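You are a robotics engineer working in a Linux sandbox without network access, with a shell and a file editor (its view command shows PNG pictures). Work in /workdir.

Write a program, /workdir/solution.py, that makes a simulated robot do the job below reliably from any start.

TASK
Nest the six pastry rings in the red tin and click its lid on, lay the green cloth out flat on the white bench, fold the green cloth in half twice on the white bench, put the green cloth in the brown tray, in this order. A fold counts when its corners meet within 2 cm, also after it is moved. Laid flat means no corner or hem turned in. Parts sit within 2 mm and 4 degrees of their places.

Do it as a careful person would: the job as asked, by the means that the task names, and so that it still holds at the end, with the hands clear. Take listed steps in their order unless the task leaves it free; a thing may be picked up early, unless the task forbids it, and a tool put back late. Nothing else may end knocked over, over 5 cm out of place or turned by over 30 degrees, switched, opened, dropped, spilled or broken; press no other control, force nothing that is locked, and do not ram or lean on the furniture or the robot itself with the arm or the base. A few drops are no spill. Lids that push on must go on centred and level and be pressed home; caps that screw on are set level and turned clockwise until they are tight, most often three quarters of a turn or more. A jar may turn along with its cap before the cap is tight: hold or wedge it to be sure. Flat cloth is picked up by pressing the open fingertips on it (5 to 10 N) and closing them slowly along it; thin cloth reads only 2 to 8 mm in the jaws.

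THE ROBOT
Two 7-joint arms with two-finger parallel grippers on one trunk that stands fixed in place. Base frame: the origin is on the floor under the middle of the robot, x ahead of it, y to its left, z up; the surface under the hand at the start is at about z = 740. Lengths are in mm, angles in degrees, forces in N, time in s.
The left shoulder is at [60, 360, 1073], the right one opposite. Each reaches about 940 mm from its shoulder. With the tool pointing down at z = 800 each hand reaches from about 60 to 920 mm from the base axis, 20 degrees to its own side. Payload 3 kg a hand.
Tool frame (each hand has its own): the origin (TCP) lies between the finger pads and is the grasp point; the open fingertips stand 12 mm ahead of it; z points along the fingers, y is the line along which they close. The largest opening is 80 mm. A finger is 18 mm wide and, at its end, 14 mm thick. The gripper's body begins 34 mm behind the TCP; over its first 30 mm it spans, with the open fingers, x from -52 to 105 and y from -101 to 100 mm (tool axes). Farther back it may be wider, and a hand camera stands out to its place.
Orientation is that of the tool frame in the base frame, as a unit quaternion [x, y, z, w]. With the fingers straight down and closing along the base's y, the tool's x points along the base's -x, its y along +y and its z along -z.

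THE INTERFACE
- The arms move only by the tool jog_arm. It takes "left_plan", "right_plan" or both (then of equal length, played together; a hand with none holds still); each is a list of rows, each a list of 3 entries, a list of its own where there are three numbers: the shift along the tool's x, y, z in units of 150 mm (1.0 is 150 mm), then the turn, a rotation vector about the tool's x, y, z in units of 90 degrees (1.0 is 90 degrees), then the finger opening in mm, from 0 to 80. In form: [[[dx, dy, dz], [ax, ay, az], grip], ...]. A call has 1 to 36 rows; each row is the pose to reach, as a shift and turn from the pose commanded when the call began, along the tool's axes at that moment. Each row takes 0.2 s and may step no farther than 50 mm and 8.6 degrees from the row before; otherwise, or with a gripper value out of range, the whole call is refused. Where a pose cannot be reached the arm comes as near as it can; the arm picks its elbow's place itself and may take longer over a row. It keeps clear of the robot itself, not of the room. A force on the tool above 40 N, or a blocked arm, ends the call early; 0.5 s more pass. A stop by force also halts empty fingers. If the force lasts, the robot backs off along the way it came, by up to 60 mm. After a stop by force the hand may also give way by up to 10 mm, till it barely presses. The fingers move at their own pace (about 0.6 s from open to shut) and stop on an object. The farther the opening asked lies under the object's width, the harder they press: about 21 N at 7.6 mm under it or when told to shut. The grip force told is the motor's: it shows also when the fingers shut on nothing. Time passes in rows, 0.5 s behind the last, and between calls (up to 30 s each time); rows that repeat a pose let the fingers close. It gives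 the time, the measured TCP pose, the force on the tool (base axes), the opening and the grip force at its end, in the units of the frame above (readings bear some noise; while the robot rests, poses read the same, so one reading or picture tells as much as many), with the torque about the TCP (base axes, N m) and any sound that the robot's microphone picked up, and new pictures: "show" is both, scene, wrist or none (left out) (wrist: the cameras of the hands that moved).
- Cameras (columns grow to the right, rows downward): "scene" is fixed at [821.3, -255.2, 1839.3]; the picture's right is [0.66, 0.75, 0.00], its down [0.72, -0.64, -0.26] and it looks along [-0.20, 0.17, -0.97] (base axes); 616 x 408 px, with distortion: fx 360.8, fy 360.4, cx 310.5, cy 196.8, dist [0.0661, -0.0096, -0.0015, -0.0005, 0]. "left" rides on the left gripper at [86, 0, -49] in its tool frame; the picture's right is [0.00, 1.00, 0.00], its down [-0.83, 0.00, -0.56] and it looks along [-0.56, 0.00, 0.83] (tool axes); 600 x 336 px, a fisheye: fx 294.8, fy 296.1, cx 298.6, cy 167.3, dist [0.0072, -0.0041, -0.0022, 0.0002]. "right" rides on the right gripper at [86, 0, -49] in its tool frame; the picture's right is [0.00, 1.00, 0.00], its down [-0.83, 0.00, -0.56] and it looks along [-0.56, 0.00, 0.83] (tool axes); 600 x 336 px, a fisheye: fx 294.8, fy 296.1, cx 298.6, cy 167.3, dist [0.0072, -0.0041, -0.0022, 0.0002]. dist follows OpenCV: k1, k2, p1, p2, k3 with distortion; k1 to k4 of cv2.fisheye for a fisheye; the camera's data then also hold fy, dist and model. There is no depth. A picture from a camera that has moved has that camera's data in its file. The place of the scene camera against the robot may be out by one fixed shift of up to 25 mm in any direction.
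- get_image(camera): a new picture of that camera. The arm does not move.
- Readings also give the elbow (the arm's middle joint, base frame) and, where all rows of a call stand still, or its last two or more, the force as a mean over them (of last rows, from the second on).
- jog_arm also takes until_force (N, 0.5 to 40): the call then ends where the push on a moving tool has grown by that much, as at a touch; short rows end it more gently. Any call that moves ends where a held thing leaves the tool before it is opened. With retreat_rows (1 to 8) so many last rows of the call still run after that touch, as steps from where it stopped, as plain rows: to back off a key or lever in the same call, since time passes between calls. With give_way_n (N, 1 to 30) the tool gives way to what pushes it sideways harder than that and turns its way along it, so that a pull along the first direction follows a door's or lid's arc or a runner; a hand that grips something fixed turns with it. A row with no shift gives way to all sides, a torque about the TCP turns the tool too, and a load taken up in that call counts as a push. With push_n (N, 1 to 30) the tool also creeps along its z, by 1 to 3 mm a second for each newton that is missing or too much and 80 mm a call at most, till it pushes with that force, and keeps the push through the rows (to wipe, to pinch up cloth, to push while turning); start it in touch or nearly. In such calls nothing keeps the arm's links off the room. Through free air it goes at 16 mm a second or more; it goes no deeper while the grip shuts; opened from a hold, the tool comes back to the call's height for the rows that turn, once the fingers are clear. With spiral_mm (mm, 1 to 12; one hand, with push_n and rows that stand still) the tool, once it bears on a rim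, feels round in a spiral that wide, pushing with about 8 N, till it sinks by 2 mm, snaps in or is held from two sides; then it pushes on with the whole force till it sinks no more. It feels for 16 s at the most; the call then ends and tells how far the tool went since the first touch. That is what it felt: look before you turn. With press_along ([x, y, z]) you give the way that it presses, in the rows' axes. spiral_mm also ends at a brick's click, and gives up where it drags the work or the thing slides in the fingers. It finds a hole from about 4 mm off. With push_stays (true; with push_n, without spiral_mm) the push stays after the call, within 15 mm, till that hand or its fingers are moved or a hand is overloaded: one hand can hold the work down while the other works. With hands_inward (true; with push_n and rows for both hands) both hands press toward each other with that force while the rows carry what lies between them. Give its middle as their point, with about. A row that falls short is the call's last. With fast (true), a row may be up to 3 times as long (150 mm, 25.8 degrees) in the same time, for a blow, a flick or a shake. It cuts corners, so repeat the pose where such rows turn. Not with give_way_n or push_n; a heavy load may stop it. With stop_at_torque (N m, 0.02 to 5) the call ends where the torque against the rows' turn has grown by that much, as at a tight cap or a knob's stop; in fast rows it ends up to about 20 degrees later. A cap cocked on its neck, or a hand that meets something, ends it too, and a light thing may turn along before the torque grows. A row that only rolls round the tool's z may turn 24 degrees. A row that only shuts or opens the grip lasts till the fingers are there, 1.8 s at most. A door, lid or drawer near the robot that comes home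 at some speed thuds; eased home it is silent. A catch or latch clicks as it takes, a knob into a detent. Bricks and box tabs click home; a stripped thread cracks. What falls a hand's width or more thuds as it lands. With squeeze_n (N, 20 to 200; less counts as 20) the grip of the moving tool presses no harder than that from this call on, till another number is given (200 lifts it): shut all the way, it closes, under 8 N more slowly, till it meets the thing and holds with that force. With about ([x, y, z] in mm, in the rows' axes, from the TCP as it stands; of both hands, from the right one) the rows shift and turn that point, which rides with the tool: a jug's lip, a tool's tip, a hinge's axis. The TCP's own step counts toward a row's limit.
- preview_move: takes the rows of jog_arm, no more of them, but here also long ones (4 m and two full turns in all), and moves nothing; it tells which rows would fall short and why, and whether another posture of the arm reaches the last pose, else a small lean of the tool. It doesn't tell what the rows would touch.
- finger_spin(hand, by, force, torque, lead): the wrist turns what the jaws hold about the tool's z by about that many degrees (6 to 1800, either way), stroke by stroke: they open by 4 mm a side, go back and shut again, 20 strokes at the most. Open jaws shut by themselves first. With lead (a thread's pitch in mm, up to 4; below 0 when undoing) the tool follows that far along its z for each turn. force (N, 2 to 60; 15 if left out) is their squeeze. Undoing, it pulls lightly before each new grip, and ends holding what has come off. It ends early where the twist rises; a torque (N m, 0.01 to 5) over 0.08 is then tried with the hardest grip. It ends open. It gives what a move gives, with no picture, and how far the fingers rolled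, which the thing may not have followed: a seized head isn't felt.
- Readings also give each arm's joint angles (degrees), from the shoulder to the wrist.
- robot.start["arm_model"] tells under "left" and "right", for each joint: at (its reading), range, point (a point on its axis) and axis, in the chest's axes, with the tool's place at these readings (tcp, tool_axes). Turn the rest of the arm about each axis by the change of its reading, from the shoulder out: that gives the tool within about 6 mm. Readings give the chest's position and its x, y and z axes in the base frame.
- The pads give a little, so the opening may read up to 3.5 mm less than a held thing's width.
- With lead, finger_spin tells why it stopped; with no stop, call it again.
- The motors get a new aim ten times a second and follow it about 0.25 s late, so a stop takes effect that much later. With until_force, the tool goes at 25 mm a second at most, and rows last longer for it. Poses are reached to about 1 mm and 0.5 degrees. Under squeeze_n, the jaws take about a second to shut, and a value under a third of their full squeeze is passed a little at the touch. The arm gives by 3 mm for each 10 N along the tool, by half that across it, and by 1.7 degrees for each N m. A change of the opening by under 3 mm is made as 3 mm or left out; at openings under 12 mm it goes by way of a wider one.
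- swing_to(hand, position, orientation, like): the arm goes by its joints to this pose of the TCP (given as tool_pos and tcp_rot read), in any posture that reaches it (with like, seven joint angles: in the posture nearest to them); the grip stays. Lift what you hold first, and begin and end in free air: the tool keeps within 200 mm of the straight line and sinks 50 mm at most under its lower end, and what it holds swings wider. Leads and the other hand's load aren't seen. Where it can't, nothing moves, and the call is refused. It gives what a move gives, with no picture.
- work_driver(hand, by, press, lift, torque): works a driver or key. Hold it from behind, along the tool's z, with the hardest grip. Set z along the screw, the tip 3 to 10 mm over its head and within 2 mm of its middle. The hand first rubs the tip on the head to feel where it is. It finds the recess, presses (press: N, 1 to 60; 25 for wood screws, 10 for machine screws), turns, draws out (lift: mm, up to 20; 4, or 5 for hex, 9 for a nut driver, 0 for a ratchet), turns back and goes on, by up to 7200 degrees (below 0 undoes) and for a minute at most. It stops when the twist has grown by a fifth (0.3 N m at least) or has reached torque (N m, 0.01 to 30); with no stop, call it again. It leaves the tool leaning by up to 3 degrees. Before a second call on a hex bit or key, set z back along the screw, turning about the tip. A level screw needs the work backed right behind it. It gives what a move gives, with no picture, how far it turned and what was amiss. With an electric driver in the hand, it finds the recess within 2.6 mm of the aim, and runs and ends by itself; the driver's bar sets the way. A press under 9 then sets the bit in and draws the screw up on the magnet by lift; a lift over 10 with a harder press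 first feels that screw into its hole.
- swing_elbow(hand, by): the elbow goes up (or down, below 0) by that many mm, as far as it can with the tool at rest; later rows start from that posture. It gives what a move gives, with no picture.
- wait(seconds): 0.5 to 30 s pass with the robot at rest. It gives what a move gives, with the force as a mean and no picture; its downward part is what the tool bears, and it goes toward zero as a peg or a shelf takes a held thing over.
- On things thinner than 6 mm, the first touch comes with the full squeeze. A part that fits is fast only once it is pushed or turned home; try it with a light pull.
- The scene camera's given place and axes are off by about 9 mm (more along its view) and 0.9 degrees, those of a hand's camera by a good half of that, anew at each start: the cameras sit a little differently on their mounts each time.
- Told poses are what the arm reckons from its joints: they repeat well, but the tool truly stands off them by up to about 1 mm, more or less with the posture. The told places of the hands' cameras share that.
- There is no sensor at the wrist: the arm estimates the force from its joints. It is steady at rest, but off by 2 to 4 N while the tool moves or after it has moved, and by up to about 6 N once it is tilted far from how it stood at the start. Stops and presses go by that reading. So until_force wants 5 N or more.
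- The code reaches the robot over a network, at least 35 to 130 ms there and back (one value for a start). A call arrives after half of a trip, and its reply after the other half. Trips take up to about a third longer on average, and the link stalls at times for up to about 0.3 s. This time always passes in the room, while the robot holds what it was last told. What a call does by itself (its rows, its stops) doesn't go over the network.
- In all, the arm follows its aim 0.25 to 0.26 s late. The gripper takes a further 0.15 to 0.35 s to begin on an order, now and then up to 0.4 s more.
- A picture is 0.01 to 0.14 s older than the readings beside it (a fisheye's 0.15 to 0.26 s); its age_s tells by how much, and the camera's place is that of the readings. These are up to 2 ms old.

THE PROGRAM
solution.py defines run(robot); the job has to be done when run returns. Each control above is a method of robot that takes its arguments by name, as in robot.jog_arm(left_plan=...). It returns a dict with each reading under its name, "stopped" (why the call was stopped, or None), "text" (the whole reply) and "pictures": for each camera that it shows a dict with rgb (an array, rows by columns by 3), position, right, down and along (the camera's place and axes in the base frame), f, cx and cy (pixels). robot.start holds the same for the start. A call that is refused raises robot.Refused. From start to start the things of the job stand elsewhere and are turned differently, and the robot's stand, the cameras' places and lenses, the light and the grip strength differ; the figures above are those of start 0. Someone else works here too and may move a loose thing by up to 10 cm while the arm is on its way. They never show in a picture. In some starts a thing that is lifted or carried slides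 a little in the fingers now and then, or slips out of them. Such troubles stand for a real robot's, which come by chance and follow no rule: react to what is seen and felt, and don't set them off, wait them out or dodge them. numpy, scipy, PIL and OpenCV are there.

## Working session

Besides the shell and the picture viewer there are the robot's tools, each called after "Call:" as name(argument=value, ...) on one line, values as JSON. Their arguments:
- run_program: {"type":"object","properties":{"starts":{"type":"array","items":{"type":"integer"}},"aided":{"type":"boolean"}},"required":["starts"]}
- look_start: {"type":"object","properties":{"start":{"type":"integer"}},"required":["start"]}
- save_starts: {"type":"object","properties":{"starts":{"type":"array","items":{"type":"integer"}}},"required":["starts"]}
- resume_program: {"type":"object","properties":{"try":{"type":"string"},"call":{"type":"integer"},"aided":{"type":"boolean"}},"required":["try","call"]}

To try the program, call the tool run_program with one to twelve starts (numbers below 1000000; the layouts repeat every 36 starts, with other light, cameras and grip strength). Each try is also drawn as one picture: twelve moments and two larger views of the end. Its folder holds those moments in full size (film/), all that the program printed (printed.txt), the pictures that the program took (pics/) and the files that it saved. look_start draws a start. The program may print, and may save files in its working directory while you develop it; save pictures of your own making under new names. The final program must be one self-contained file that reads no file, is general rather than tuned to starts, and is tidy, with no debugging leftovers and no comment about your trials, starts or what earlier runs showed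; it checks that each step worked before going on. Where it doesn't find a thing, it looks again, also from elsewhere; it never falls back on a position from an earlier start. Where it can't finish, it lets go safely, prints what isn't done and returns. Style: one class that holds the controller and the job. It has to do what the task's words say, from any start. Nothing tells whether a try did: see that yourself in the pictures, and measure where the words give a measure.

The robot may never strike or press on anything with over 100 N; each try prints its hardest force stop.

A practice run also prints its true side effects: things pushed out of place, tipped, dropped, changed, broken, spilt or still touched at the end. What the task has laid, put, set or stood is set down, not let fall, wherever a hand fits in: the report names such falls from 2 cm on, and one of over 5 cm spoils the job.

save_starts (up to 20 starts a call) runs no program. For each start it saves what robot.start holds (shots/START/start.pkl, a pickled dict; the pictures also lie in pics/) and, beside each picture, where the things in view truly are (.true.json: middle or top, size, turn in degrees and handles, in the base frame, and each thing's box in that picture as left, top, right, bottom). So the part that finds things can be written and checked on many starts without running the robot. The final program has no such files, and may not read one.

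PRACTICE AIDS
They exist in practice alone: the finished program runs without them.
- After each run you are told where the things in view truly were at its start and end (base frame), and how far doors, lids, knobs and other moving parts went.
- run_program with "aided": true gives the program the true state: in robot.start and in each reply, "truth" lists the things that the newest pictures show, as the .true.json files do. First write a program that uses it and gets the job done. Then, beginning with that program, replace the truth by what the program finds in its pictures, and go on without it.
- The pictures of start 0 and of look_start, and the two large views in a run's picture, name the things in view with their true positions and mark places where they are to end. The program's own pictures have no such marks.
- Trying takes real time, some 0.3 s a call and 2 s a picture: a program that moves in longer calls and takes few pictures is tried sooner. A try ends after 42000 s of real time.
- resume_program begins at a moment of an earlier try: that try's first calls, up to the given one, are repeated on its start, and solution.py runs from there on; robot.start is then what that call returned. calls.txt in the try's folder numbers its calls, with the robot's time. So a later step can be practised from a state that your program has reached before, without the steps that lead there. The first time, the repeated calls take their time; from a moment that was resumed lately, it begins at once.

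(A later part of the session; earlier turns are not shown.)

```bash
cd /workdir && cat src/10_head.py src/20_cloth_vision.py
```

```text
"""Nest the pastry rings, close the tin, then spread, fold and stow the cloth.

Lengths are in mm and angles in degrees, in the robot's base frame.  A pose is
[x, y, z, yaw, tilt, roll]: all angles zero is the tool pointing down with its
camera on the robot's side, and a positive tilt raises the camera's side.
"""
from collections import namedtuple
from contextlib import suppress
from itertools import combinations
from types import SimpleNamespace

import cv2
import numpy as np
from scipy.ndimage import gaussian_filter1d, minimum_filter1d
from scipy.optimize import least_squares
from scipy.spatial.transform import Rotation

LEFT, RIGHT = "left", "right"
HANDS = (LEFT, RIGHT)
SIDE = {LEFT: 1, RIGHT: -1}
OTHER = {LEFT: RIGHT, RIGHT: LEFT}
DOWN = np.diag([-1.0, 1.0, -1.0])
UP = np.array([0.0, 0.0, 1.0])

BENCH_Z = 740.0
TIP = 12.0                  # fingertips ahead of the TCP
CAMERA = np.array([86.0, 0.0, -49.0])       # a hand's camera, in its tool frame
TILTS = (0, 10, 19, 27)     # a leaning hand reaches farther
TIN_FLOOR = 3.0
LID_SEAT = 10.0             # the closed lid's lower edge above the bench
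KNOB_TOP = 49.0
KNOB = 22.0
SAFE_Z = 880.0              # a hand at this height clears all that lies on the bench

LENGTH, BREADTH = 490.0, 350.0      # of the cloth
DIAGONAL = float(np.hypot(LENGTH, BREADTH))
PRESS_Z = BENCH_Z + TIP     # the TCP when the fingertips touch the bench
CORNER_DEPTH = 34.0         # how far from its tip a corner is pinched
INSET = CORNER_DEPTH / np.sqrt(2)       # and how far that is from its hems
MARGIN = 11.0               # how far the lower layer stands out at one corner after the first fold
CORNER_OPENING = 46.0
STRIDE = 68.0               # how far the arms can swing the cloth in one row
LAYER = 2.0                 # the height that a layer of cloth adds
LEAST_GAP = 1.3             # between fingers that hold cloth
TRAY = (320.0, 250.0)
TRAY_FLOOR_Z, TRAY_RIM_Z = BENCH_Z + 4, BENCH_Z + 30

CELL = 2.0                  # maps of the bench: rows along x, columns along y
MAP_ORIGIN = np.array([150.0, -760.0])
MAP_SHAPE = (460, 720)

# Hue range and least saturation of each colour, after white balance.
COLOURS = {
    "teal": (168, 205, 0.25), "pink": (322, 352, 0.22), "orange": (11, 29, 0.42),
    "yellow": (33, 58, 0.30), "green": (95, 134, 0.20), "purple": (245, 290, 0.20),
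    "red": (349, 372, 0.26), "brown": (0, 34, 0.19), "cloth": (115, 166, 0.17),
}
# Colour, radius and height of the round things; for the tin, of its red band.
ROUND = {
    "teal": ("teal", 11.4, 30.0), "pink": ("pink", 14.8, 30.0),
    "orange": ("orange", 18.3, 30.0), "yellow": ("yellow", 21.8, 30.0),
    "green": ("green", 25.3, 30.0), "purple": ("purple", 28.8, 30.0),
    "lid": ("red", 36.4, 28.4), "tin": ("red", 36.1, 10.3),
}
RINGS = ("teal", "pink", "orange", "yellow", "green", "purple")

# Both hands at once: their middle, the heading of the line from the right hand to the left,
# their distance, how far each is turned toward the other, and how far both lean about the line.
Pair = namedtuple("Pair", "x y z line span left_toe right_toe pitch", defaults=(90.0, 90.0, 0.0))

# How a corner is held for a fold: how far the hand is turned toward the other, its opening, how far it
# stands from the side, and, to take the cloth and to let go, how far from the hem and how far it leans.
Grip = namedtuple("Grip", "toe opening side taking leaving")
ONE_LAYER = Grip(45, CORNER_OPENING, INSET, (INSET, 0.0), (INSET, 0.0))
OPEN_SIDE = Grip(90, 57.0, 22, (41.5, -1.5), (68, 0.0))
CREASE_SIDE = Grip(90, 55.0, 15, (42.5, 0.0), (68, 0.3))


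class Failed(Exception):
    """A step of the job could not be done."""


# ---------------------------------------------------------------- geometry

def unit(v):
    v = np.asarray(v, float)
    return v / np.maximum(np.linalg.norm(v, axis=-1, keepdims=True), 1e-9)


def heading(v):
    return float(np.degrees(np.arctan2(v[1], v[0])))


def direction(angle):
    return np.array([np.cos(np.radians(angle)), np.sin(np.radians(angle))])


def across(v):
    """The plane vector v turned a quarter turn to the left."""
    return np.array([-v[1], v[0]])


def wrap(angle, period=360.0):
    return (angle + period / 2) % period - period / 2


def pose_at(xy, z, yaw=0.0, tilt=0.0, roll=0.0):
    return np.array([xy[0], xy[1], z, yaw, tilt, roll], float)


def raised(pose, z):
    return np.r_[pose[:2], z, pose[3:]]


def shifted(pose, by):
    return pose + np.r_[by, np.zeros(6 - len(by))]


def tool_axes(pose):
    """The tool's axes in the base frame, as columns."""
    (sa, sb, sc), (ca, cb, cc) = np.sin(np.radians(pose[3:])), np.cos(np.radians(pose[3:]))
    return np.array([[ca * cb, ca * sb * sc - sa * cc, ca * sb * cc + sa * sc],
                     [sa * cb, sa * sb * sc + ca * cc, sa * sb * cc - ca * sc],
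                     [-sb, cb * sc, cb * cc]]) @ DOWN


def turned(pose, pivot, angle):
    """A pose leaned by an angle about a level axis through its TCP."""
    turn = Rotation.from_rotvec(np.r_[pivot, 0.0] * angle, degrees=True).as_matrix()
    yaw, tilt, roll = Rotation.from_matrix(turn @ tool_axes(pose) @ DOWN).as_euler("ZYX", degrees=True)
    return np.r_[pose[:3], pose[3] + wrap(yaw - pose[3]), tilt, roll]


def underside(pose):
    """The height of the lowest corner of the gripper's body."""
    body = np.array([[x, y, -34.0] for x in (-52, 105) for y in (-100, 100)])
    return pose[2] + (body @ tool_axes(pose)[2]).min()


# ---------------------------------------------------------------- pictures

def lens_angle(shot, theta):
    k, t2 = shot.dist, theta * theta
    return theta * (1 + t2 * (k[0] + t2 * (k[1] + t2 * (k[2] + t2 * k[3]))))


def project(shot, points):
    """Pixels at which a hand camera sees points."""
    local = (np.asarray(points, float) - shot.eye) @ shot.axes.T
    radial = np.maximum(np.hypot(local[..., 0], local[..., 1]), 1e-9)
    scale = lens_angle(shot, np.minimum(np.arctan2(radial, local[..., 2]), 1.6)) / radial
    return local[..., :2] * scale[..., None] * shot.focal + shot.centre


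def unproject(shot, pixels, z):
    """Where the rays through pixels meet the level z."""
    plane = (np.asarray(pixels, float) - shot.centre) / shot.focal
    seen = np.maximum(np.linalg.norm(plane, axis=-1), 1e-9)
    theta = seen
    for _ in range(4):
        theta = theta + seen - lens_angle(shot, theta)
    rays = np.concatenate([plane * (np.sin(theta) / seen)[..., None],
                           np.cos(theta)[..., None]], axis=-1) @ shot.axes
    return shot.eye + rays * ((z - shot.eye[2]) / np.minimum(rays[..., 2:], -1e-3))


def sample(image, pixels, outside=0.0):
    """An image's values at pixels, interpolated."""
    flat = np.asarray(pixels, np.float32).reshape(-1, 2)
    rows = np.resize(flat, (-(-len(flat) // 512), 512, 2))
    values = cv2.remap(image, rows, None, cv2.INTER_LINEAR,
                       borderMode=cv2.BORDER_CONSTANT, borderValue=outside)
    return values.ravel()[:len(flat)].reshape(np.shape(pixels)[:-1])


def correct_mount(shot, offset):
    """Applies a calibration: the mount's shift and turn, and how far blur moves an edge."""
    shot.eye = shot.told_eye + offset[:3] @ shot.told_axes
    shot.axes = Rotation.from_rotvec(offset[3:6], degrees=True).as_matrix() @ shot.told_axes
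    shot.fringe = offset[6]


def bench_tint(rgb):
    """The colour cast of a picture that shows mostly bench."""
    pixels = rgb[20:240:4, 60:-60:4].reshape(-1, 3).astype(np.float32) + 1
    pixels = pixels[pixels.mean(axis=1) > np.percentile(pixels.mean(axis=1), 55)]
    return np.median(pixels / pixels.mean(axis=1, keepdims=True), axis=0)


def make_shot(picture, hand, pose, gap, tint, offset):
    """A hand camera's picture, white-balanced, with its geometry and blind spots."""
    rgb = cv2.GaussianBlur(picture["rgb"].astype(np.float32), (0, 0), 0.7) / tint
    hsv = cv2.cvtColor((rgb / 255).astype(np.float32), cv2.COLOR_RGB2HSV)
    light = (picture["rgb"] / (255 * tint)).astype(np.float32) ** 2.2
    shot = SimpleNamespace(
        purity=cv2.GaussianBlur(np.ptp(light, axis=2), (0, 0), 0.7) * 400,
        hand=hand, pose=pose, hue=hsv[..., 0], saturation=hsv[..., 1],
        chroma=np.ptp(rgb, axis=2).astype(np.float32), grey=rgb.mean(axis=2).astype(np.float32),
        told_eye=np.array(picture["position"], float),
        told_axes=np.array([picture["right"], picture["down"], picture["along"]], float),
        focal=np.array([picture["f"], picture["fy"]]), dist=picture["dist"],
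        centre=np.array([picture["cx"], picture["cy"]]), masks={}, lookups={})
    correct_mount(shot, offset)
    blind = np.zeros(shot.hue.shape, np.uint8)
    for side in (-1, 1):
        finger = np.array([[x, side * (gap / 2 + y), z] for x in (-11, 11)
                           for y, z in ((0, 13), (15, 13), (0, -14), (20, -6), (42, -34))])
        hull = cv2.convexHull(project(shot, pose[:3] + finger @ tool_axes(pose).T).astype(np.int32))
        cv2.fillConvexPoly(blind, hull, 1)
    blind = cv2.dilate(blind, np.ones((3, 3), np.uint8), iterations=5 if offset.any() else 16)
    rows, columns = np.indices(blind.shape)
    blind[np.hypot(columns - shot.centre[0], rows - shot.centre[1]) > 305] = 1
    shot.visible = (1 - blind).astype(np.float32)
    return shot


def colour_mask(shot, colour):
    if colour not in shot.masks:
        low, high, saturation = COLOURS[colour]
        mask = ((shot.hue - low) % 360 < high - low) & (shot.saturation > saturation)
        shot.masks[colour] = (mask & (shot.chroma > 5)).astype(np.float32)
    return shot.masks[colour]


def to_cells(xy):
    """Map pixels (column, row) of places on the bench."""
    return ((np.asarray(xy)[..., :2] - MAP_ORIGIN) / CELL)[..., ::-1]


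def to_bench(cells):
    return np.asarray(cells, float)[..., ::-1] * CELL + MAP_ORIGIN


def map_of(shot, image, z=BENCH_Z + 2):
    """An image of a shot, laid out on the bench's map."""
    if z not in shot.lookups:
        xy = to_bench(np.indices(MAP_SHAPE)[::-1].transpose(1, 2, 0))
        shot.lookups[z] = project(shot, np.dstack([xy, np.full(MAP_SHAPE, z)])).astype(np.float32)
    return cv2.remap(image, shot.lookups[z], None, cv2.INTER_LINEAR)


def disc(size):
    return cv2.getStructuringElement(cv2.MORPH_ELLIPSE, (size, size))


# ---------------------------------------------------------------- round things

def label(name):
    return name + " ring" if name in RINGS else name


def width(name):
    """How wide a thing is where it is held."""
    return KNOB if name == "lid" else 2 * ROUND[name][1]


def hold_height(name):
    """The TCP above the foot of a held thing."""
    return 47.0 if name == "lid" else 32.0


def close_views(grasp):
    """Poses above a grasp, to either side, from which the camera sees the thing's wall well."""
    axes = tool_axes(grasp)
    behind = np.linalg.norm((axes @ CAMERA)[:2])
    aside = np.sqrt(max(0.0, (84 + 1.2 * grasp[4]) ** 2 - behind ** 2))
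    return [shifted(grasp, side * axes[:, 1] + 48 * UP) for side in {-aside, aside}]


def sight(shot, point):
    """The level direction in which a camera sees a point."""
    return unit((point - shot.eye) * [1, 1, 0])


def cross_bearings(shots, readings, point=None):
    """A vector, and the error along the line of sight that its readings in several shots share."""
    sights = [sight(shot, readings[0] if point is None else point) for shot in shots]
    terms = np.vstack([np.c_[np.eye(3), along] for along in sights])
    solution = np.linalg.lstsq(terms, np.ravel(readings), rcond=None)[0]
    return np.r_[solution[:2], readings[0][2]], solution[3]


def outline(shot, name, foot, axis=UP):
    """Points on a round thing's silhouette, from its foot, and their normals in the picture."""
    _, radius, height = ROUND[name]
    first = unit(np.cross(axis, [0.3, 1.0, 0.7]))
    angles = np.linspace(0, 2 * np.pi, 64, endpoint=False)[:, None]
    radial = np.cos(angles) * first + np.sin(angles) * np.cross(axis, first)
    view = shot.eye - foot
    along = view @ axis
    facing = radial @ view > radius
    on_foot = facing if along > 0 else ~facing
    on_top = ~facing if along > height else facing
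    if 0 < along <= height:
        on_foot = on_top = facing
    if name == "tin":
        on_top = np.zeros_like(facing)
    nested = name in RINGS and abs(foot[2] - BENCH_Z - TIN_FLOOR) < 1e-6
    if nested:                              # the tin hides the lower part of the wall
        on_foot = np.zeros_like(facing)
    points = [radial[on_foot] * radius, radial[on_top] * radius + axis * height]
    tangents = [np.cross(axis, radial[on_foot]), np.cross(axis, radial[on_top])]
    level = view - along * axis
    if np.linalg.norm(level) > radius + 1:
        cosine = radius / np.linalg.norm(level)
        steps = np.arange(17.5 if nested else 2.5, height - 1, 3.0)[:, None]
        for side in (-1, 1):
            edge = cosine * unit(level) + side * np.sqrt(1 - cosine ** 2) * np.cross(axis, unit(level))
            points.append(edge * radius + steps * axis)
            tangents.append(np.tile(axis, (len(steps), 1)))
    points, tangents = np.vstack(points), np.vstack(tangents)
    pixels = project(shot, foot + points)
    normals = unit(project(shot, foot + points + 0.2 * tangents) - pixels)[:, ::-1] * [1, -1]
    outward = pixels - project(shot, foot + axis * height / 2)
    return points, normals * np.sign((normals * outward).sum(axis=1))[:, None]


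def find_edges(shot, name, foot, axis=UP, reach=4.0):
    """Pairs a thing's silhouette with the edges of its colour in the picture."""
    points, normals = outline(shot, name, foot, axis)
    if len(points) < 8:
        return SimpleNamespace(points=points[:0], normals=normals[:0], pixels=normals[:0], seen=0)
    pixels = project(shot, foot + points)
    steps = np.arange(-reach - 3, reach + 3.1, 0.5)
    lines = pixels[:, None] + steps[:, None] * normals[:, None]
    seen = sample(shot.visible, lines[:, [len(steps) // 2 - 6, len(steps) // 2 + 6]]).min(axis=1) > 0.9
    total = np.cumsum(sample(colour_mask(shot, ROUND[name][0]), lines), axis=1)
    drop = (2 * total[:, 4:-4] - total[:, :-8] - total[:, 8:]) / 4
    best = np.argmax(drop - 0.02 * np.abs(steps[4:-4]), axis=1)
    rows = np.arange(len(points))
    chroma = sample(shot.purity, lines)
    window = np.clip(best[:, None] + np.arange(-1, 9), 0, len(steps) - 2)
    fall = np.maximum(chroma[rows[:, None], window] - chroma[rows[:, None], window + 1], 0) ** 2
    shift = ((steps[window] + 0.25) * fall).sum(axis=1) / np.maximum(fall.sum(axis=1), 1e-6)
    found = pixels + shift[:, None] * normals
    good = seen & (drop[rows, best] > 0.5) & (fall.sum(axis=1) > 0.02) & (sample(shot.visible, found) > 0.9)
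    return SimpleNamespace(points=points[good], normals=normals[good], pixels=found[good],
                           seen=int(seen.sum()))


def edge_errors(shot, edges, foot, turn=None):
    points = edges.points if turn is None else edges.points @ turn.T
    return ((project(shot, foot + points) - edges.pixels) * edges.normals).sum(axis=1) + shot.fringe
< truncated lines 344-410 >
...d(shot, name, middle - axis * height / 2, axis=axis, hinges=[UP],
                                      reaches=(12, 6, 3, 2)))
    return max((fit for fit in fits if fit.match > 0.65), key=lambda fit: fit.match, default=None)


def hide_round(shot, name, foot, axis):
    """Marks what a round thing covers in a picture as not visible."""
    hull = cv2.convexHull(project(shot, foot + outline(shot, name, foot, axis)[0]).astype(np.int32))
    cv2.fillConvexPoly(shot.visible, hull, 0.0)
    cv2.polylines(shot.visible, [hull], True, 0.0, 5)


def adjust_mounts(shots, places, offsets):
    """Refines the cameras' mounts and the things' places together, from many views."""
    names, hands = list(places), sorted({shot.hand for shot in shots})
    prior = np.tile([0.1] * 3 + [1.0] * 4, len(hands))
    x = np.r_[np.ravel([offsets[hand] for hand in hands]), np.ravel([places[n][:2] for n in names])]

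    def unpack(x):
        mounts = dict(zip(hands, x[:len(prior)].reshape(-1, 7)))
        for shot in shots:
            correct_mount(shot, mounts[shot.hand])
        return mounts, {n: np.r_[xy, BENCH_Z] for n, xy in zip(names, x[len(prior):].reshape(-1, 2))}

    def errors(x):
        feet = unpack(x)[1]
        return np.concatenate([edge_errors(shot, edges, feet[name]) for shot, name, edges in pairs]
                              + [prior * x[:len(prior)], 0.01 * (x - first)])

    for slack in (25, 6):
        feet, pairs, first = unpack(x)[1], [], x.copy()
        for shot in shots:
            for name in names:
                fit = fit_round(shot, name, feet[name], reaches=(12, 4, 2))
                if fit.match > 0.6 and name != "tin" and np.linalg.norm(fit.foot - feet[name]) < slack:
                    pairs.append((shot, name, find_edges(shot, name, fit.foot, reach=2)))
        result = least_squares(errors, x, loss="soft_l1", f_scale=0.5, max_nfev=30, x_scale="jac")
        x = result.x
    return unpack(x)


# ---------------------------------------------------------------- the cloth in pictures

def colour_map(shots, colour, z=BENCH_Z + 2):
    """The map cells that have a colour, and those that are seen at all."""
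    seen = sum(map_of(shot, shot.visible, z) for shot in shots)
    coloured = sum(map_of(shot, colour_mask(shot, colour) * shot.visible, z) for shot in shots)
    mask = (coloured > np.maximum(0.5 * seen, 0.3)).astype(np.uint8)
    mask = cv2.morphologyEx(cv2.morphologyEx(mask, cv2.MORPH_OPEN, disc(3)), cv2.MORPH_CLOSE, disc(3))
    return mask, seen > 0.5


def border(mask):
    """The outline, anticlockwise in even steps, of a map's largest patch; None if that is small."""
    contours = cv2.findContours(mask, cv2.RETR_EXTERNAL, cv2.CHAIN_APPROX_NONE)[0]
    contour = max(contours, key=cv2.contourArea, default=None)
    if contour is None or cv2.contourArea(contour) * CELL ** 2 < 4000:
        return None
    points = to_bench(contour[:, 0])
    points = gaussian_filter1d(points, 1.2, axis=0, mode="wrap")
    if area(points) < 0:
        points = points[::-1]
    closed = np.vstack([points, points[:1]])
    run = np.r_[0, np.cumsum(np.linalg.norm(np.diff(closed, axis=0), axis=1))]
    steps = np.arange(0, run[-1] - 1, CELL)
    points = np.c_[np.interp(steps, run, closed[:, 0]), np.interp(steps, run, closed[:, 1])]
    tangents = unit(np.roll(points, -2, axis=0) - np.roll(points, 2, axis=0))
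    return points + 0.45 * CELL * tangents[:, ::-1] * [1, -1]


def cross(a, b):
    return a[..., 0] * b[..., 1] - a[..., 1] * b[..., 0]


def area(points):
    return cross(points, np.roll(points, -1, axis=0)).sum() / 2


def fit_line(points):
    """A point on the line through these points, and its direction from the first to the last."""
    middle = points.mean(axis=0)
    along = np.linalg.svd(points - middle)[2][0]
    return middle, along * np.sign((points[-1] - points[0]) @ along)


def meet(first, second):
    """Where two lines cross."""
    return first[0] + first[1] * cross(second[0] - first[0], second[1]) / cross(first[1], second[1])


def find_corners(points):
    """The jutting corners of an outline."""
    ahead, behind = (unit(np.roll(points, -step, axis=0) - points) for step in (14, -14))
    angles = np.degrees(np.arctan2(cross(ahead, behind), (ahead * behind).sum(axis=1))) % 360
    corners = []
    for index in np.flatnonzero((angles < 135) & (angles == minimum_filter1d(angles, 29, mode="wrap"))):
        sides = [np.take(points, index + way * np.arange(3, 22), axis=0, mode="wrap") for way in (1, -1)]
        lines = [fit_line(side) for side in sides]
        angle = np.degrees(np.arccos(np.clip(lines[0][1] @ lines[1][1], -1, 1)))
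        apex = meet(*lines) if 25 < angle < 150 else points[index]
        blunt = float(np.linalg.norm(apex - points[index]))
        rough = max(np.abs(cross(side - line[0], line[1])).max() for side, line in zip(sides, lines))
        corners.append(SimpleNamespace(
            tip=apex if blunt < 5 else points[index], angle=angle, blunt=blunt,
            inward=unit(ahead[index] + behind[index]), flaw=blunt + rough + abs(angle - 90) / 4))
    return corners


def nearest(points, places):
    """The points of an outline that are nearest to some places."""
    return points[np.linalg.norm(points - np.asarray(places)[..., None, :], axis=-1).argmin(axis=-1)]


def depth_in(points, xy):
    """How far a place lies inside an outline; below 0, outside."""
    return cv2.pointPolygonTest(points.astype(np.float32), (float(xy[0]), float(xy[1])), True)


def fit_rectangle(points, snap=24.0):
    """The four straight sides that fit an outline; its corners go anticlockwise, a long side first.

    Where the outline has a sharp corner close by, that is taken.
    """
    box = cv2.boxPoints(cv2.minAreaRect(points.astype(np.float32))).astype(float)
    box = box if area(box) > 0 else box[::-1]
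    box = np.roll(box, -int(np.linalg.norm(box[1] - box[0]) < np.linalg.norm(box[2] - box[1])), axis=0)
    lines = [fit_line(nearest(points, np.linspace(a, b, 40)[3:-3])) for a, b in zip(box, np.roll(box, -1, axis=0))]
    corners = box
    if all(cross(lines[i - 1][1], lines[i][1]) > 0.8 for i in range(4)):
        corners = np.array([meet(lines[i - 1], lines[i]) for i in range(4)])
    sharp = [corner for corner in find_corners(points) if abs(corner.angle - 90) < 20 and corner.blunt < 7]
    matches = [[corner.tip for corner in sharp if np.linalg.norm(corner.tip - xy) < snap] for xy in corners]
    corners = np.array([tips[0] if tips else xy for tips, xy in zip(matches, corners)])
    sides = np.roll(corners, -1, axis=0) - corners
    return SimpleNamespace(
        corners=corners, middle=corners.mean(axis=0), axis=wrap(heading(sides[0] - sides[2]), 180),
        lengths=np.linalg.norm(sides[::2], axis=1), breadths=np.linalg.norm(sides[1::2], axis=1),
        rough=max(abs(depth_in(corners, xy)) for xy in points[::3]), sharp=all(matches),
        blunt=np.linalg.norm(nearest(points, corners) - corners, axis=1).max())


def measures(rectangle, length, breadth, under, over):
    """Whether an outline is a clean rectangle whose sides are this long, within a margin."""
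    errors = np.r_[rectangle.lengths - length, rectangle.breadths - breadth]
    return -under < errors.min() and errors.max() < over and rectangle.rough < 14 and rectangle.blunt < 20


def lies_flat(points):
    """Whether an outline is that of the whole cloth, with no corner or hem turned in."""
    rectangle = fit_rectangle(points)
    return area(points) > 0.94 * LENGTH * BREADTH and measures(rectangle, LENGTH, BREADTH, 12, 20) and rectangle.sharp


def ahead(pair, distance, z):
    """A pair shifted forward, square to its line, and set at a height."""
    x, y = np.array(pair[:2]) + distance * direction(pair.line - 90)
    return pair._replace(x=x, y=y, z=z)


def splay(span):
    """The tilt that keeps the wrists apart when the hands are this close."""
    return float(np.clip((span - 260) / 5, -12, 0))


def inward(line, hand, toe=45.0):
    """The way into the cloth from the corner that a hand holds, if the cloth lies ahead of this line."""
    return direction(line - 90 - SIDE[hand] * toe)


def rear_corners(points, line):
    """The corners of a rectangle's rear side, which runs along about this line, and that side's heading."""
    corners = fit_rectangle(points).corners
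    tips = {hand: corners[np.argmin(corners @ inward(line, hand))] for hand in HANDS}
    return tips, pair_between(tips[LEFT], tips[RIGHT], line).line


def corner_near(shot, xy, way, reach, z=BENCH_Z + 2):
    """The corner of the cloth that lies near a place and leads about this way into the cloth."""
    points = border(colour_map([shot], "cloth", z)[0])
    corners = [corner for corner in ([] if points is None else find_corners(points))
               if corner.inward @ way > 0.85 and np.linalg.norm(corner.tip - xy) < reach]
    if not corners:
        raise Failed("a corner of the cloth is not where it should be")
    return min(corners, key=lambda corner: np.linalg.norm(corner.tip - xy))


def pair_between(left, right, line):
    """The pair with its fingertips on the bench at these places, along about this line."""
    return Pair(*(left + right) / 2, PRESS_Z, line + wrap(heading(left - right) - line), np.linalg.norm(left - right))


def corner_at(points, xy, way):
    """The corner of an outline near a place that leads about this way into it, or else its blunt end there."""
    corners = [corner for corner in find_corners(points)
               if corner.angle < 112 and corner.inward @ way > 0.6 and np.linalg.norm(corner.tip - xy) < 45]
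    if corners:
        return min(corners, key=lambda corner: np.linalg.norm(corner.tip - xy))
    depth = next((depth for depth in range(-20, 200, 2) if depth_in(points, xy + depth * way) > 0), 200)
    return SimpleNamespace(tip=xy + (depth - 6) * way, inward=way, flaw=15 + abs(depth) / 2)


def edge_between(points, corners):
    """An edge of the cloth; its way is 1 if the cloth lies on the robot's side of it, else -1."""
    left, right = sorted(corners, key=lambda corner: -corner.tip[1])
    return SimpleNamespace(
        corners={LEFT: left, RIGHT: right}, flaw=left.flaw + right.flaw,
        length=np.linalg.norm(left.tip - right.tip), line=heading(left.tip - right.tip),
        way=np.sign(cross(left.tip - right.tip, points.mean(axis=0) - right.tip)))


def open_edges(points):
    """The long edges of a cloth that lies nearly open."""
    box = fit_rectangle(points, snap=0).corners
    ways = unit(unit(np.roll(box, 1, axis=0) - box) + unit(np.roll(box, -1, axis=0) - box))
    corners = [corner_at(points, xy, way) for xy, way in zip(box, ways)]
    return [edge_between(points, corners[:2]), edge_between(points, corners[2:])]


def crossing_edges(points):
    """The long edges of a cloth that lies folded along its diagonal.

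    Each runs from one of two peaks, past the notch between them, to the farther end of the fold.
    """
    hull = cv2.convexHull(points.astype(np.float32))[:, 0].astype(float)
    ends = np.array(max(combinations(hull, 2), key=lambda pair: np.linalg.norm(pair[1] - pair[0])))
    along = unit(ends[1] - ends[0])
    runs, heights = (points - ends.mean(axis=0)) @ along, np.abs(cross(along, points - ends[0]))
    depths = np.array([depth_in(hull, xy) for xy in points]) * (heights > 110) * (np.abs(runs) < 110)
    notch, edges = np.argmax(depths), []
    for end, side in ((ends[0], 1), (ends[1], -1)):
        tall = heights * (side * (runs - runs[notch]) >= 0 if depths[notch] > 8 else 1)
        peak = points[tall > tall.max() - 4].mean(axis=0)
        inner = points[np.linalg.norm(points - end, axis=1) < 60].mean(axis=0)
        edge = edge_between(points, [corner_at(points, peak, unit(unit(ends - peak).sum(axis=0))),
                                     corner_at(points, end, unit(inner - end))])
        edge.notch, edge.onward = points[notch], unit(unit(end - points[notch]) + unit(points[notch] - peak))
        if tall.max() > 150 and edge.length > 380:
            edges.append(edge)
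    return edges


def seam_contrast(shot, start, along):
    """How dark a line a picture shows on the cloth, from near a place on in about this direction."""
    steps, offsets = np.arange(0, 90, 2.0), np.arange(-22, 22.1, 1.0)
    contrasts = []
    for angle in np.arange(-12, 12.1, 1.5) + heading(along):
        xy = start + steps[:, None, None] * direction(angle) + offsets[:, None] * across(direction(angle))
        pixels = project(shot, np.dstack([xy, np.full(xy.shape[:2], BENCH_Z + 4)]))
        light = np.log(sample(shot.grey, pixels) + 1)
        cloth = sample(colour_mask(shot, "cloth") * shot.visible, pixels) > 0.9
        darkness = (light[:, :-8] + light[:, 8:]) / 2 - light[:, 4:-4]
        contrasts.append((darkness * cloth[:, :-8] * cloth[:, 8:]).mean(axis=0).max())
    return max(contrasts)


def has_moved(shot, points):
    """Whether a picture shows cloth well outside an earlier outline."""
    mask = colour_map([shot], "cloth")[0] & colour_map([shot], "cloth", BENCH_Z + 24)[0]
    around = np.zeros_like(mask)
    cv2.circle(around, tuple(int(v) for v in to_cells(shot.pose)), int(260 / CELL), 1, -1)
    cv2.fillPoly(around, [to_cells(points).astype(np.int32)], 0)
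    return cv2.morphologyEx(mask & around, cv2.MORPH_OPEN, disc(7)).sum() * CELL ** 2 > 1200


# ---------------------------------------------------------------- the bench and the tray in pictures

def bench_edge(shots, start, outward):
    """Where the bench ends, going from a place on it in a direction."""
    steps = np.arange(0, 560, CELL)
    xy = start + steps[:, None, None] * outward + np.arange(-150, 151, 10)[:, None] * across(outward)
    strength = np.zeros(len(steps) - 6)
    for shot in shots:
        pixels = project(shot, np.dstack([xy, np.full(xy.shape[:2], BENCH_Z)]))
        grey, chroma, seen = (sample(image, pixels) for image in (shot.grey, shot.chroma, shot.visible))
        change = (np.abs(grey[6:] - grey[:-6]) + np.abs(chroma[6:] - chroma[:-6])) / (grey[:-6] + 10)
        strength = np.maximum(strength, np.median(change * (seen[6:] * seen[:-6] > 0.9), axis=1))
    return start + steps[np.argmax(strength > min(0.7 * strength.max(), 0.3))] * outward


def detect_tray(shot):
    """The rectangle of the tray's rim, or None."""
    mask = colour_map([shot], "brown", TRAY_RIM_Z)[0]
    _, labels, stats, _ = cv2.connectedComponentsWithStats(cv2.morphologyEx(mask, cv2.MORPH_CLOSE, disc(7)))
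    for index in 1 + np.argsort(-stats[1:, cv2.CC_STAT_AREA])[:4]:
        points = border((labels == index).astype(np.uint8))
        if points is not None:
            rectangle = fit_rectangle(points, snap=0)
            if np.abs([rectangle.lengths - TRAY[0], rectangle.breadths - TRAY[1]]).max() < 22:
                rectangle.axis = 45 + wrap(rectangle.axis - 45, 180)
                return rectangle
    return None
```

```bash
cd /workdir && cat src/30_control.py src/50_room.py src/70_fold.py
```

```text
class Job:
    """The robot's controller and the job."""

    def __init__(self, robot):
        self.robot = robot
        self.state = robot.start
        chest = np.array(self.state["chest position"])
        self.shoulder = {h: chest + self.state["arm_model"][h]["point"][0] for h in HANDS}
        self.grip = {hand: 80.0 for hand in HANDS}
        self.mount = {hand: np.zeros(7) for hand in HANDS}
        self.tint = {}
        self.places = {}
        self.nested = []
        self.pile = np.zeros((0, 2))
        self.load = {hand: None for hand in HANDS}
        self.hold = np.zeros(3)
        self.off_centre = {hand: 0.0 for hand in HANDS}
        self.tin_bias = 0.0
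        self.snapped = False
        self.near_edge = self.left_edge = None
        self.work = self.cloth = self.tray = self.tray_home = None

    # ------------------------------------------------------------ arms

    def pose(self, hand):
        """The hand's pose, with its yaw unwound as far as the wrist is."""
        position = np.array(self.state[hand + "_tool_pos"], float)
        axes = Rotation.from_quat(self.state[hand + "_tcp_rot"]).as_matrix()
        yaw, tilt, roll = Rotation.from_matrix(axes @ DOWN).as_euler("ZYX", degrees=True)
        wound = self.bearing(hand, position) + SIDE[hand] * self.state[hand + "_joint angles"][6]
        return np.r_[position, wound + wrap(yaw - wound), tilt, roll]

    def gap(self, hand):
        return self.state[hand + "_finger_gap"]

    def bearing(self, hand, xy):
        return heading(xy[:2] - self.shoulder[hand][:2])

    def slack(self, hand, pose):
        """How far a pose lies within the arm's reach and the wrist's range; below 0, outside."""
        axis = tool_axes(pose)[:, 2]
        wrist = pose[:3] - 207 * axis - self.shoulder[hand]
        depth = wrist @ axis
        span = np.hypot(np.linalg.norm(wrist - depth * axis) - 88, depth)
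        twist = SIDE[hand] * (pose[3] - self.bearing(hand, pose))
        return min(712 - span, span - 245, 2 * (twist + 192), 2 * (102 - twist))

    def path_slack(self, hand, poses):
        return min(self.slack(hand, a + (b - a) * t) for a, b in zip(poses, poses[1:])
                   for t in np.linspace(0, 1, 9)[1:])

    def move(self, paths, speed=220.0, dwell=0, **options):
        """Takes hands through lists of poses together; tells whether they got there."""
        poses = {hand: [self.pose(hand)] for hand in paths}
        for goals in zip(*paths.values()):
            steps = [goal - poses[hand][-1] for hand, goal in zip(paths, goals)]
            count = int(np.ceil(max(max(np.linalg.norm(step[:3]) / min(0.2 * speed, 48),
                                        (np.linalg.norm(step[3:5]) + abs(step[5])) / 8, 1e-3)
                                    for step in steps)))
            for hand, step in zip(paths, steps):
                start = poses[hand][-1]
                poses[hand] += [start + step * (i + 1) / count for i in range(count)]
        poses = {hand: rows[1:] + rows[-1:] * dwell for hand, rows in poses.items()}
        for first in range(0, max(len(next(iter(poses.values()))) - 1, 1), 35):
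            chunk = {hand: rows[first:first + 36] for hand, rows in poses.items()}
            self.jog({hand: self.rows(hand, rows) for hand, rows in chunk.items()}, **options)
            if self.state["stopped"] or any(np.linalg.norm(self.pose(hand)[:3] - rows[-1][:3]) > 16
                                            for hand, rows in chunk.items()):
                return False
        return True

    def rows(self, hand, poses):
        here = self.pose(hand)
        axes = tool_axes(here)
        return [[((pose[:3] - here[:3]) @ axes / 150).tolist(),
                 (Rotation.from_matrix(axes.T @ tool_axes(pose)).as_rotvec(degrees=True) / 90).tolist(),
                 self.grip[hand]] for pose in poses]

    def jog(self, plans, **options):
        try:
            self.state = self.robot.jog_arm(**{h + "_plan": rows for h, rows in plans.items()}, **options)
        except self.robot.Refused as refusal:
            raise Failed(f"a move was refused: {refusal}") from refusal
        self.snapped |= any(line.startswith("heard") and ("snap" in line or "click" in line)
                            for line in self.state["text"].splitlines())

    def go(self, hand, *poses, **options):
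        return self.move({hand: poses}, **options)

    def settle(self, hand, pose):
        """Goes to a pose close by, as exactly as the arm can."""
        for _ in range(3):
            self.go(hand, pose, speed=120, dwell=1)
            if np.linalg.norm(self.pose(hand)[:2] - pose[:2]) < 0.4:
                break

    def fingers(self, hands, *openings, **options):
        """Takes the fingers through these openings while the hands stand still."""
        openings = [float(np.clip(opening, 0, 80)) for opening in openings]
        self.jog({hand: [[[0, 0, 0], [0, 0, 0], opening] for opening in openings] for hand in hands},
                 **options)
        self.grip.update({hand: openings[-1] for hand in hands})

    def route(self, hand, start, goal, z):
        """Poses that lead from start to goal at the height z or above, within reach."""
        ends = [raised(start, max(start[2], z)), raised(goal, max(goal[2], z))]
        routes = [ends]
        bearings = [self.bearing(hand, end) for end in ends]
        for radius in (560, 460, 660):
            easy = [np.r_[self.shoulder[hand][:2] + radius * direction(bearing), end[2:]]
                    for bearing, end in zip(bearings, ends)]
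            routes.append([ends[0], *easy, ends[1]])
        return max(routes, key=lambda poses: min(self.path_slack(hand, poses), 0)) + [goal]

    def travel(self, hand, goal, z=SAFE_Z, **options):
        poses = self.route(hand, self.pose(hand), goal, z)
        moving = [b for a, b in zip([self.pose(hand)] + poses, poses) if np.abs(b - a).max() > 1]
        return self.go(hand, *(moving or [goal]), **options)

    def park(self, hand):
        """Takes a hand out of the other's way."""
        rest = pose_at([400, SIDE[hand] * 470], 1060)
        if np.linalg.norm(self.pose(hand) - rest) > 10:
            self.travel(hand, rest)
            self.straighten(hand)

    def straighten(self, hand):
        """Brings the elbow back on top if it has wandered off."""
        joints = self.state[hand + "_joint angles"]
        if abs(joints[2]) > 45 or abs(joints[4]) > 60:
            pose = self.pose(hand)
            bearing = self.bearing(hand, pose)
            like = [-SIDE[hand] * bearing, 0, 0, 135, 0, 45, SIDE[hand] * (pose[3] - bearing)]
            try:
                self.state = self.robot.swing_to(
                    hand=hand, position=pose[:3].tolist(),
                    orientation=self.state[hand + "_tcp_rot"], like=[float(q) for q in like])
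            except self.robot.Refused:
                pass

    # ------------------------------------------------------------ cameras

    def shoot(self, hand):
        picture = self.robot.get_image(camera=hand)["pictures"][hand]
        if hand not in self.tint:
            self.tint[hand] = bench_tint(picture["rgb"])
        return make_shot(picture, hand, self.pose(hand), self.gap(hand), self.tint[hand], self.mount[hand])

    def look_from(self, hand, pose, z=SAFE_Z):
        self.travel(hand, pose, z, dwell=3)
        return self.shoot(hand)

    def view_pose(self, hand, xy, height, yaw=0.0):
        """A pose within reach from which the camera, about this high, has xy in mid view."""
        for tilt in (30, 20, 10, 0, -10):
            pose = pose_at(xy, BENCH_Z, yaw, tilt)
            axes = tool_axes(pose)
            ray = axes @ unit([-0.5, 0.0, 0.866])
            pose[:3] += ray * height / ray[2] - axes @ CAMERA
            if self.slack(hand, pose) > 15:
                return pose
        middle = self.shoulder[hand][:2] + 520 * direction(self.bearing(hand, pose))
        if np.linalg.norm(middle - xy) < 30:
            return pose_at(middle, 1000, 0, 20)
        return self.view_pose(hand, xy + 30 * unit(middle - xy), height, yaw)

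    # ------------------------------------------------------------ making room

    def slide_tin(self, xy):
        """Takes the closed tin by its knob and shifts it, barely off the bench, without turning it."""
        for _ in range(6):
            hand, foot = self.tin_hand(), self.seat("lid")
            if np.linalg.norm(foot[:2] - xy) < 12:
                return
            self.park(OTHER[hand])
            grasps = [pose_at(foot, foot[2] + hold_height("lid"), self.bearing(hand, foot) + SIDE[hand] * twist, tilt)
                      for tilt in TILTS for twist in sorted(range(-180, 91, 15), key=abs)]
            grasp = max(grasps, key=lambda pose: min(8, self.slack(hand, self.close_view(hand, pose)), self.path_slack(
                hand, [shifted(pose, 50 * UP), pose, np.r_[xy, pose[2:]], np.r_[xy, pose[2] + 50, pose[3:]]])))
            self.grip[hand] = KNOB + 16
            fits = detect_round(self.look_from(hand, self.close_view(hand, grasp)), "lid", foot[2])
            if not fits:
                self.places["lid"] = self.places["tin"]
                self.find_again("lid")
            self.places["tin"] = np.r_[(fits[0].foot if fits else self.places["lid"])[:2], BENCH_Z]
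            if fits and np.linalg.norm(fits[0].foot - foot) < 12:
                grasp[:2] = fits[0].foot[:2]
                self.shift_tin(hand, grasp, xy)
        raise Failed("the tin could not be shifted")

    def shift_tin(self, hand, grasp, xy):
        self.go(hand, shifted(grasp, 45 * UP), shifted(grasp, 20 * UP), speed=150)
        try:
            self.grasp(hand, "lid", grasp, self.seat("lid"))
        except Failed:
            return self.release(hand)
        start = shifted(self.pose(hand), 2 * UP)
        goal = np.r_[xy, start[2:]]
        ease = np.r_[unit(goal - start)[:2], 0.0] * min(6, np.linalg.norm(goal - start) / 8)
        if self.go(hand, start, shifted(start, ease), shifted(start, 3 * ease), shifted(goal, -3 * ease),
                   shifted(goal, -ease), goal, speed=100):
            self.go(hand, shifted(goal, -5 * UP), until_force=6)
        self.places["tin"] = np.r_[self.pose(hand)[:2], BENCH_Z]
        return self.release(hand)

    def find_tray(self):
        """Looks for the tray, first where it was last seen."""
        spots = [(x, y) for y in (-420, -200) for x in (560, 420, 700)]
        self.grip[RIGHT] = 80.0
        for xy in ([] if self.tray is None else [self.tray.middle]) + spots:
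            for _ in range(2):
                tray = detect_tray(self.look_from(RIGHT, self.view_pose(RIGHT, np.array(xy, float), 440)))
                if tray is None:
                    break
                if np.linalg.norm(tray.middle - xy) < 70:
                    self.tray = tray
                    return
                xy = tray.middle
        raise Failed("the tray is not found")

    def slide_tray(self, xy, axis):
        """Takes the tray by a long rim and slides it to a place, with its long sides at this heading.

        It turns at the right end of the bench and goes to and from the middle on the far side.
        """
        self.park(LEFT)
        for _ in range(5):
            self.find_tray()
            start, goal = np.r_[self.tray.middle, self.tray.axis], np.r_[xy, axis]
            if np.linalg.norm(goal[:2] - start[:2]) < 10 and abs(goal[2] - start[2]) < 4:
                return
            right, left = sorted((start, goal), key=lambda place: place[1])
            bend = np.r_[left[0], right[1], left[2]] if left[1] - right[1] > 100 else (start + goal) / 2
            places = [start + share * (bend - start) for share in (0, 0.04, 0.15, 0.36, 0.57, 0.78, 0.95)]
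            places += [bend + share * (goal - bend) for share in (0.05, 0.22, 0.43, 0.64, 0.85, 0.96, 1)]
            path = [pose_at(place[:2] + (TRAY[1] / 2 - 1) * across(direction(place[2])), TRAY_RIM_Z + 2, place[2])
                    for place in places]
            self.grip[RIGHT] = 24.0
            self.travel(RIGHT, shifted(path[0], 24 * UP), z=830, dwell=2)
            if self.go(RIGHT, path[0], until_force=6):
                self.fingers([RIGHT], 0, 0)
                if self.gap(RIGHT) > LEAST_GAP and self.go(RIGHT, *path[1:], speed=100):
                    self.tray.middle = xy
                self.fingers([RIGHT], 16, 16)
            self.go(RIGHT, shifted(self.pose(RIGHT), 50 * UP), speed=150)
        raise Failed("the tray could not be slid")

    def make_room(self):
        """Chooses where on the bench to work on the cloth, and takes the tin out of the way."""
        self.park(LEFT)
        self.find_tray()
        self.tray_home = (self.tray.middle, self.tray.axis)
        self.work = np.array([max(self.near_edge + 190, 600), max(self.tray.corners[:, 1].max() + 345, 20)])
        self.cloth = self.work
        aside = np.array([730, self.left_edge - 80])
        if self.places["tin"][1] < aside[1] - 30 or self.places["tin"][0] < aside[0] - 100:
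            self.slide_tin(aside)

    # ------------------------------------------------------------ folding and stowing the cloth

    def end_poses(self, tips, line, grips, taking):
        """Poses on the bench at the corners of an end: open to take it, or shut to lay it there."""
        tilt, poses = splay(np.linalg.norm(tips[LEFT] - tips[RIGHT]) - 30), {}
        for hand, grip in grips.items():
            inside, pitch = grip.taking if taking else grip.leaving
            xy = tips[hand] + inside * direction(line - 90) + grip.side * inward(line, hand, 90)
            pose = turned(self.pinch_pose(hand, xy, heading(inward(line, hand, grip.toe)), tilt), direction(line), pitch)
            poses[hand] = shifted(pose, TIP * (UP + tool_axes(pose)[:, 2]) * [-1, -1, 0])
        return poses

    def take_end(self, points, line, grips, ways=None):
        """Pinches the rear end of the cloth at both corners and lifts it a little."""
        tips, line = rear_corners(points, line)
        shots = self.hover(self.end_poses(tips, line, grips, True), points, {hand: grips[hand].opening for hand in HANDS})
        tips = {hand: corner_near(shots[hand], tips[hand], inward(line, hand), 25).tip for hand in HANDS}
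        line = pair_between(tips[LEFT], tips[RIGHT], line).line
        self.pinch(self.end_poses(tips, line, grips, True), ways and dict.fromkeys(HANDS, direction(line - 90)))
        grasp = self.as_held(Pair(0, 0, 0, line, 0, grips[LEFT].toe, grips[RIGHT].toe))
        grasp = grasp._replace(span=grasp.span - (0 if ways else 5))
        self.carry_cloth(ahead(grasp, 15, PRESS_Z + 60), speed=100)
        return grasp

    def drape(self, hem, length, grips, shifts, guide):
        """Hangs the cloth from its held end, lays the other end down at a place and brings the held one over it.

        The held corners stay the same side up throughout, so that they come to lie flat.  Each is
        shifted, forward and to the left, against the corner under it.  The guide's corner counts most.
        """
        inside, half = grips[guide].leaving[0], length / 2
        hang = length - (42 if grips[guide].toe < 90 else inside - 8)
        self.carry_cloth(ahead(hem, -75, BENCH_Z + hang + 45), speed=170, dwell=5)
        self.carry_cloth(ahead(hem, -75, BENCH_Z + hang + 23), ahead(hem, 90, BENCH_Z + hang - 44),
                         ahead(hem, half + 20, BENCH_Z + hang - half + 30), speed=120, dwell=3)
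        tips = {hand: hem[:2] - (hem.span / 2 + grips[hand].side) * inward(hem.line, hand, 90) for hand in HANDS}

        def seen(hand, reach):
            return corner_near(self.shoot(hand), tips[hand], inward(hem.line, hand), reach, BENCH_Z + 3).tip

        def approach(*steps, **options):
            line = pair_between(tips[LEFT], tips[RIGHT], hem.line).line
            axes = np.array([direction(line - 90), direction(line)])
            poses = self.end_poses({hand: tips[hand] + shifts[hand] @ axes for hand in HANDS}, line, grips, False)
            apart = (poses[OTHER[guide]] - poses[guide])[:2]
            poses[OTHER[guide]][:2] = poses[guide][:2] + unit(apart) * min(np.linalg.norm(apart), hem.span + 1)
            paths = {hand: [shifted(pose, np.r_[distance * axes[0], height, SIDE[hand] * (grips[hand].toe - 90) * share])
                            for distance, height, share in steps] for hand, pose in poses.items()}
            self.check_hold(HANDS, self.move({hand: [self.lean(hand, pose) if pose[2] > 810 else pose for pose in path]
                                              for hand, path in paths.items()}, **options))
            self.dbg()
            return axes[0]

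        error, run = seen(guide, 70) - tips[guide], half - inside - 5
        tips = {hand: tips[hand] + error for hand in HANDS}
        approach((run, run + 5, 1), (run / 2, run / 2 + 12, 0.5), (15, 38, 0), speed=100, dwell=3)
        tips = {hand: seen(hand, 35) for hand in HANDS}
        approach((2, 26, 0), (0, 13, 0), speed=50, dwell=1)
        self.cloth = np.array(ahead(hem, half / 2, 0)[:2])
        return approach((0, 10, 0), dwell=1)

    def fold_first(self, points):
        """Folds the flat cloth by its left end, and lays it aslant so that both hands can take it again.

        At the end that is taken next, the lower layer is left a margin for a finger to stand on.
        """
        grips = dict.fromkeys(HANDS, ONE_LAYER)
        grasp = self.take_end(points, 0.0, grips)
        hem = Pair(max(self.near_edge + 142, 560), min(self.left_edge - 330, 230), 0.0, 45.0, grasp.span)
        self.drape(hem, LENGTH, grips, {LEFT: [2, MARGIN], RIGHT: [9, MARGIN]}, RIGHT)
        self.smooth_corners(LAYER, 8)

    def fold_second(self, points):
        """Folds the halved cloth by its nearer end, and lays it with its crease away from the robot."""
        grips = {LEFT: OPEN_SIDE, RIGHT: CREASE_SIDE}
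        grasp = self.take_end(points, 135.0, grips, True)
        hem = grasp._replace(x=max(self.near_edge + 45, 420), y=0.0, line=90.0)
        forward = self.drape(hem, BREADTH, grips, {LEFT: [-19, 16], RIGHT: [-12, 16]}, LEFT)
        for force in (6, 15):
            self.fingers(HANDS, 0, 0, 0, 0, push_n=force)
        self.dbg()
        self.rub({hand: grip.opening + 4 for hand, grip in grips.items()}, dict.fromkeys(HANDS, forward), 25)
        self.dbg()
        self.lift_hands(HANDS, 40)
        self.dbg()
        self.lift_hands(HANDS, 40)

    def stow(self, points):
        """Takes the folded cloth by its far crease and draws it over the rim into the tray, which stands beyond."""
        tips, line = rear_corners(points, 270.0)
        tips, line = {hand: tips[OTHER[hand]] for hand in HANDS}, line - 180
        opening, inside = 36.0, 25.0

        def at_crease():
            crease = pair_between(tips[LEFT], tips[RIGHT], line)
            return crease._replace(span=crease.span - 70, pitch=11.0)

        shots = self.hover(self.pair_poses(ahead(at_crease(), opening / 2 - inside, 0)._replace(pitch=0)), points,
                           dict.fromkeys(HANDS, opening))
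        tips = {hand: corner_near(shots[hand], tips[hand], inward(line + 180, OTHER[hand]), 25, BENCH_Z + 8).tip
                for hand in HANDS}
        self.pinch(self.pair_poses(ahead(at_crease(), opening / 2 - inside - 2, 0)),
                   dict.fromkeys(HANDS, -direction(line - 90)))
        grasp = ahead(at_crease(), -inside, 0)._replace(pitch=0)
        self.carry_cloth(ahead(grasp, 8, TRAY_RIM_Z + 35), speed=60)
        end = ahead(Pair(*self.tray.middle, 0.0, self.tray.axis, grasp.span), BREADTH / 4 - inside + 4, 0)
        self.carry_cloth(ahead(end, -120, TRAY_RIM_Z + 35), ahead(end, -50, TRAY_RIM_Z + 20),
                         ahead(end, 0, TRAY_RIM_Z + 8), speed=70, dwell=2)
        self.fingers(HANDS, 14, 26, 26)
        self.move({hand: [shifted(self.pose(hand), np.r_[12 * direction(end.line - 90), 8])] for hand in HANDS}, speed=40)
        self.lift_hands(HANDS)
        self.cloth = self.tray.middle
```

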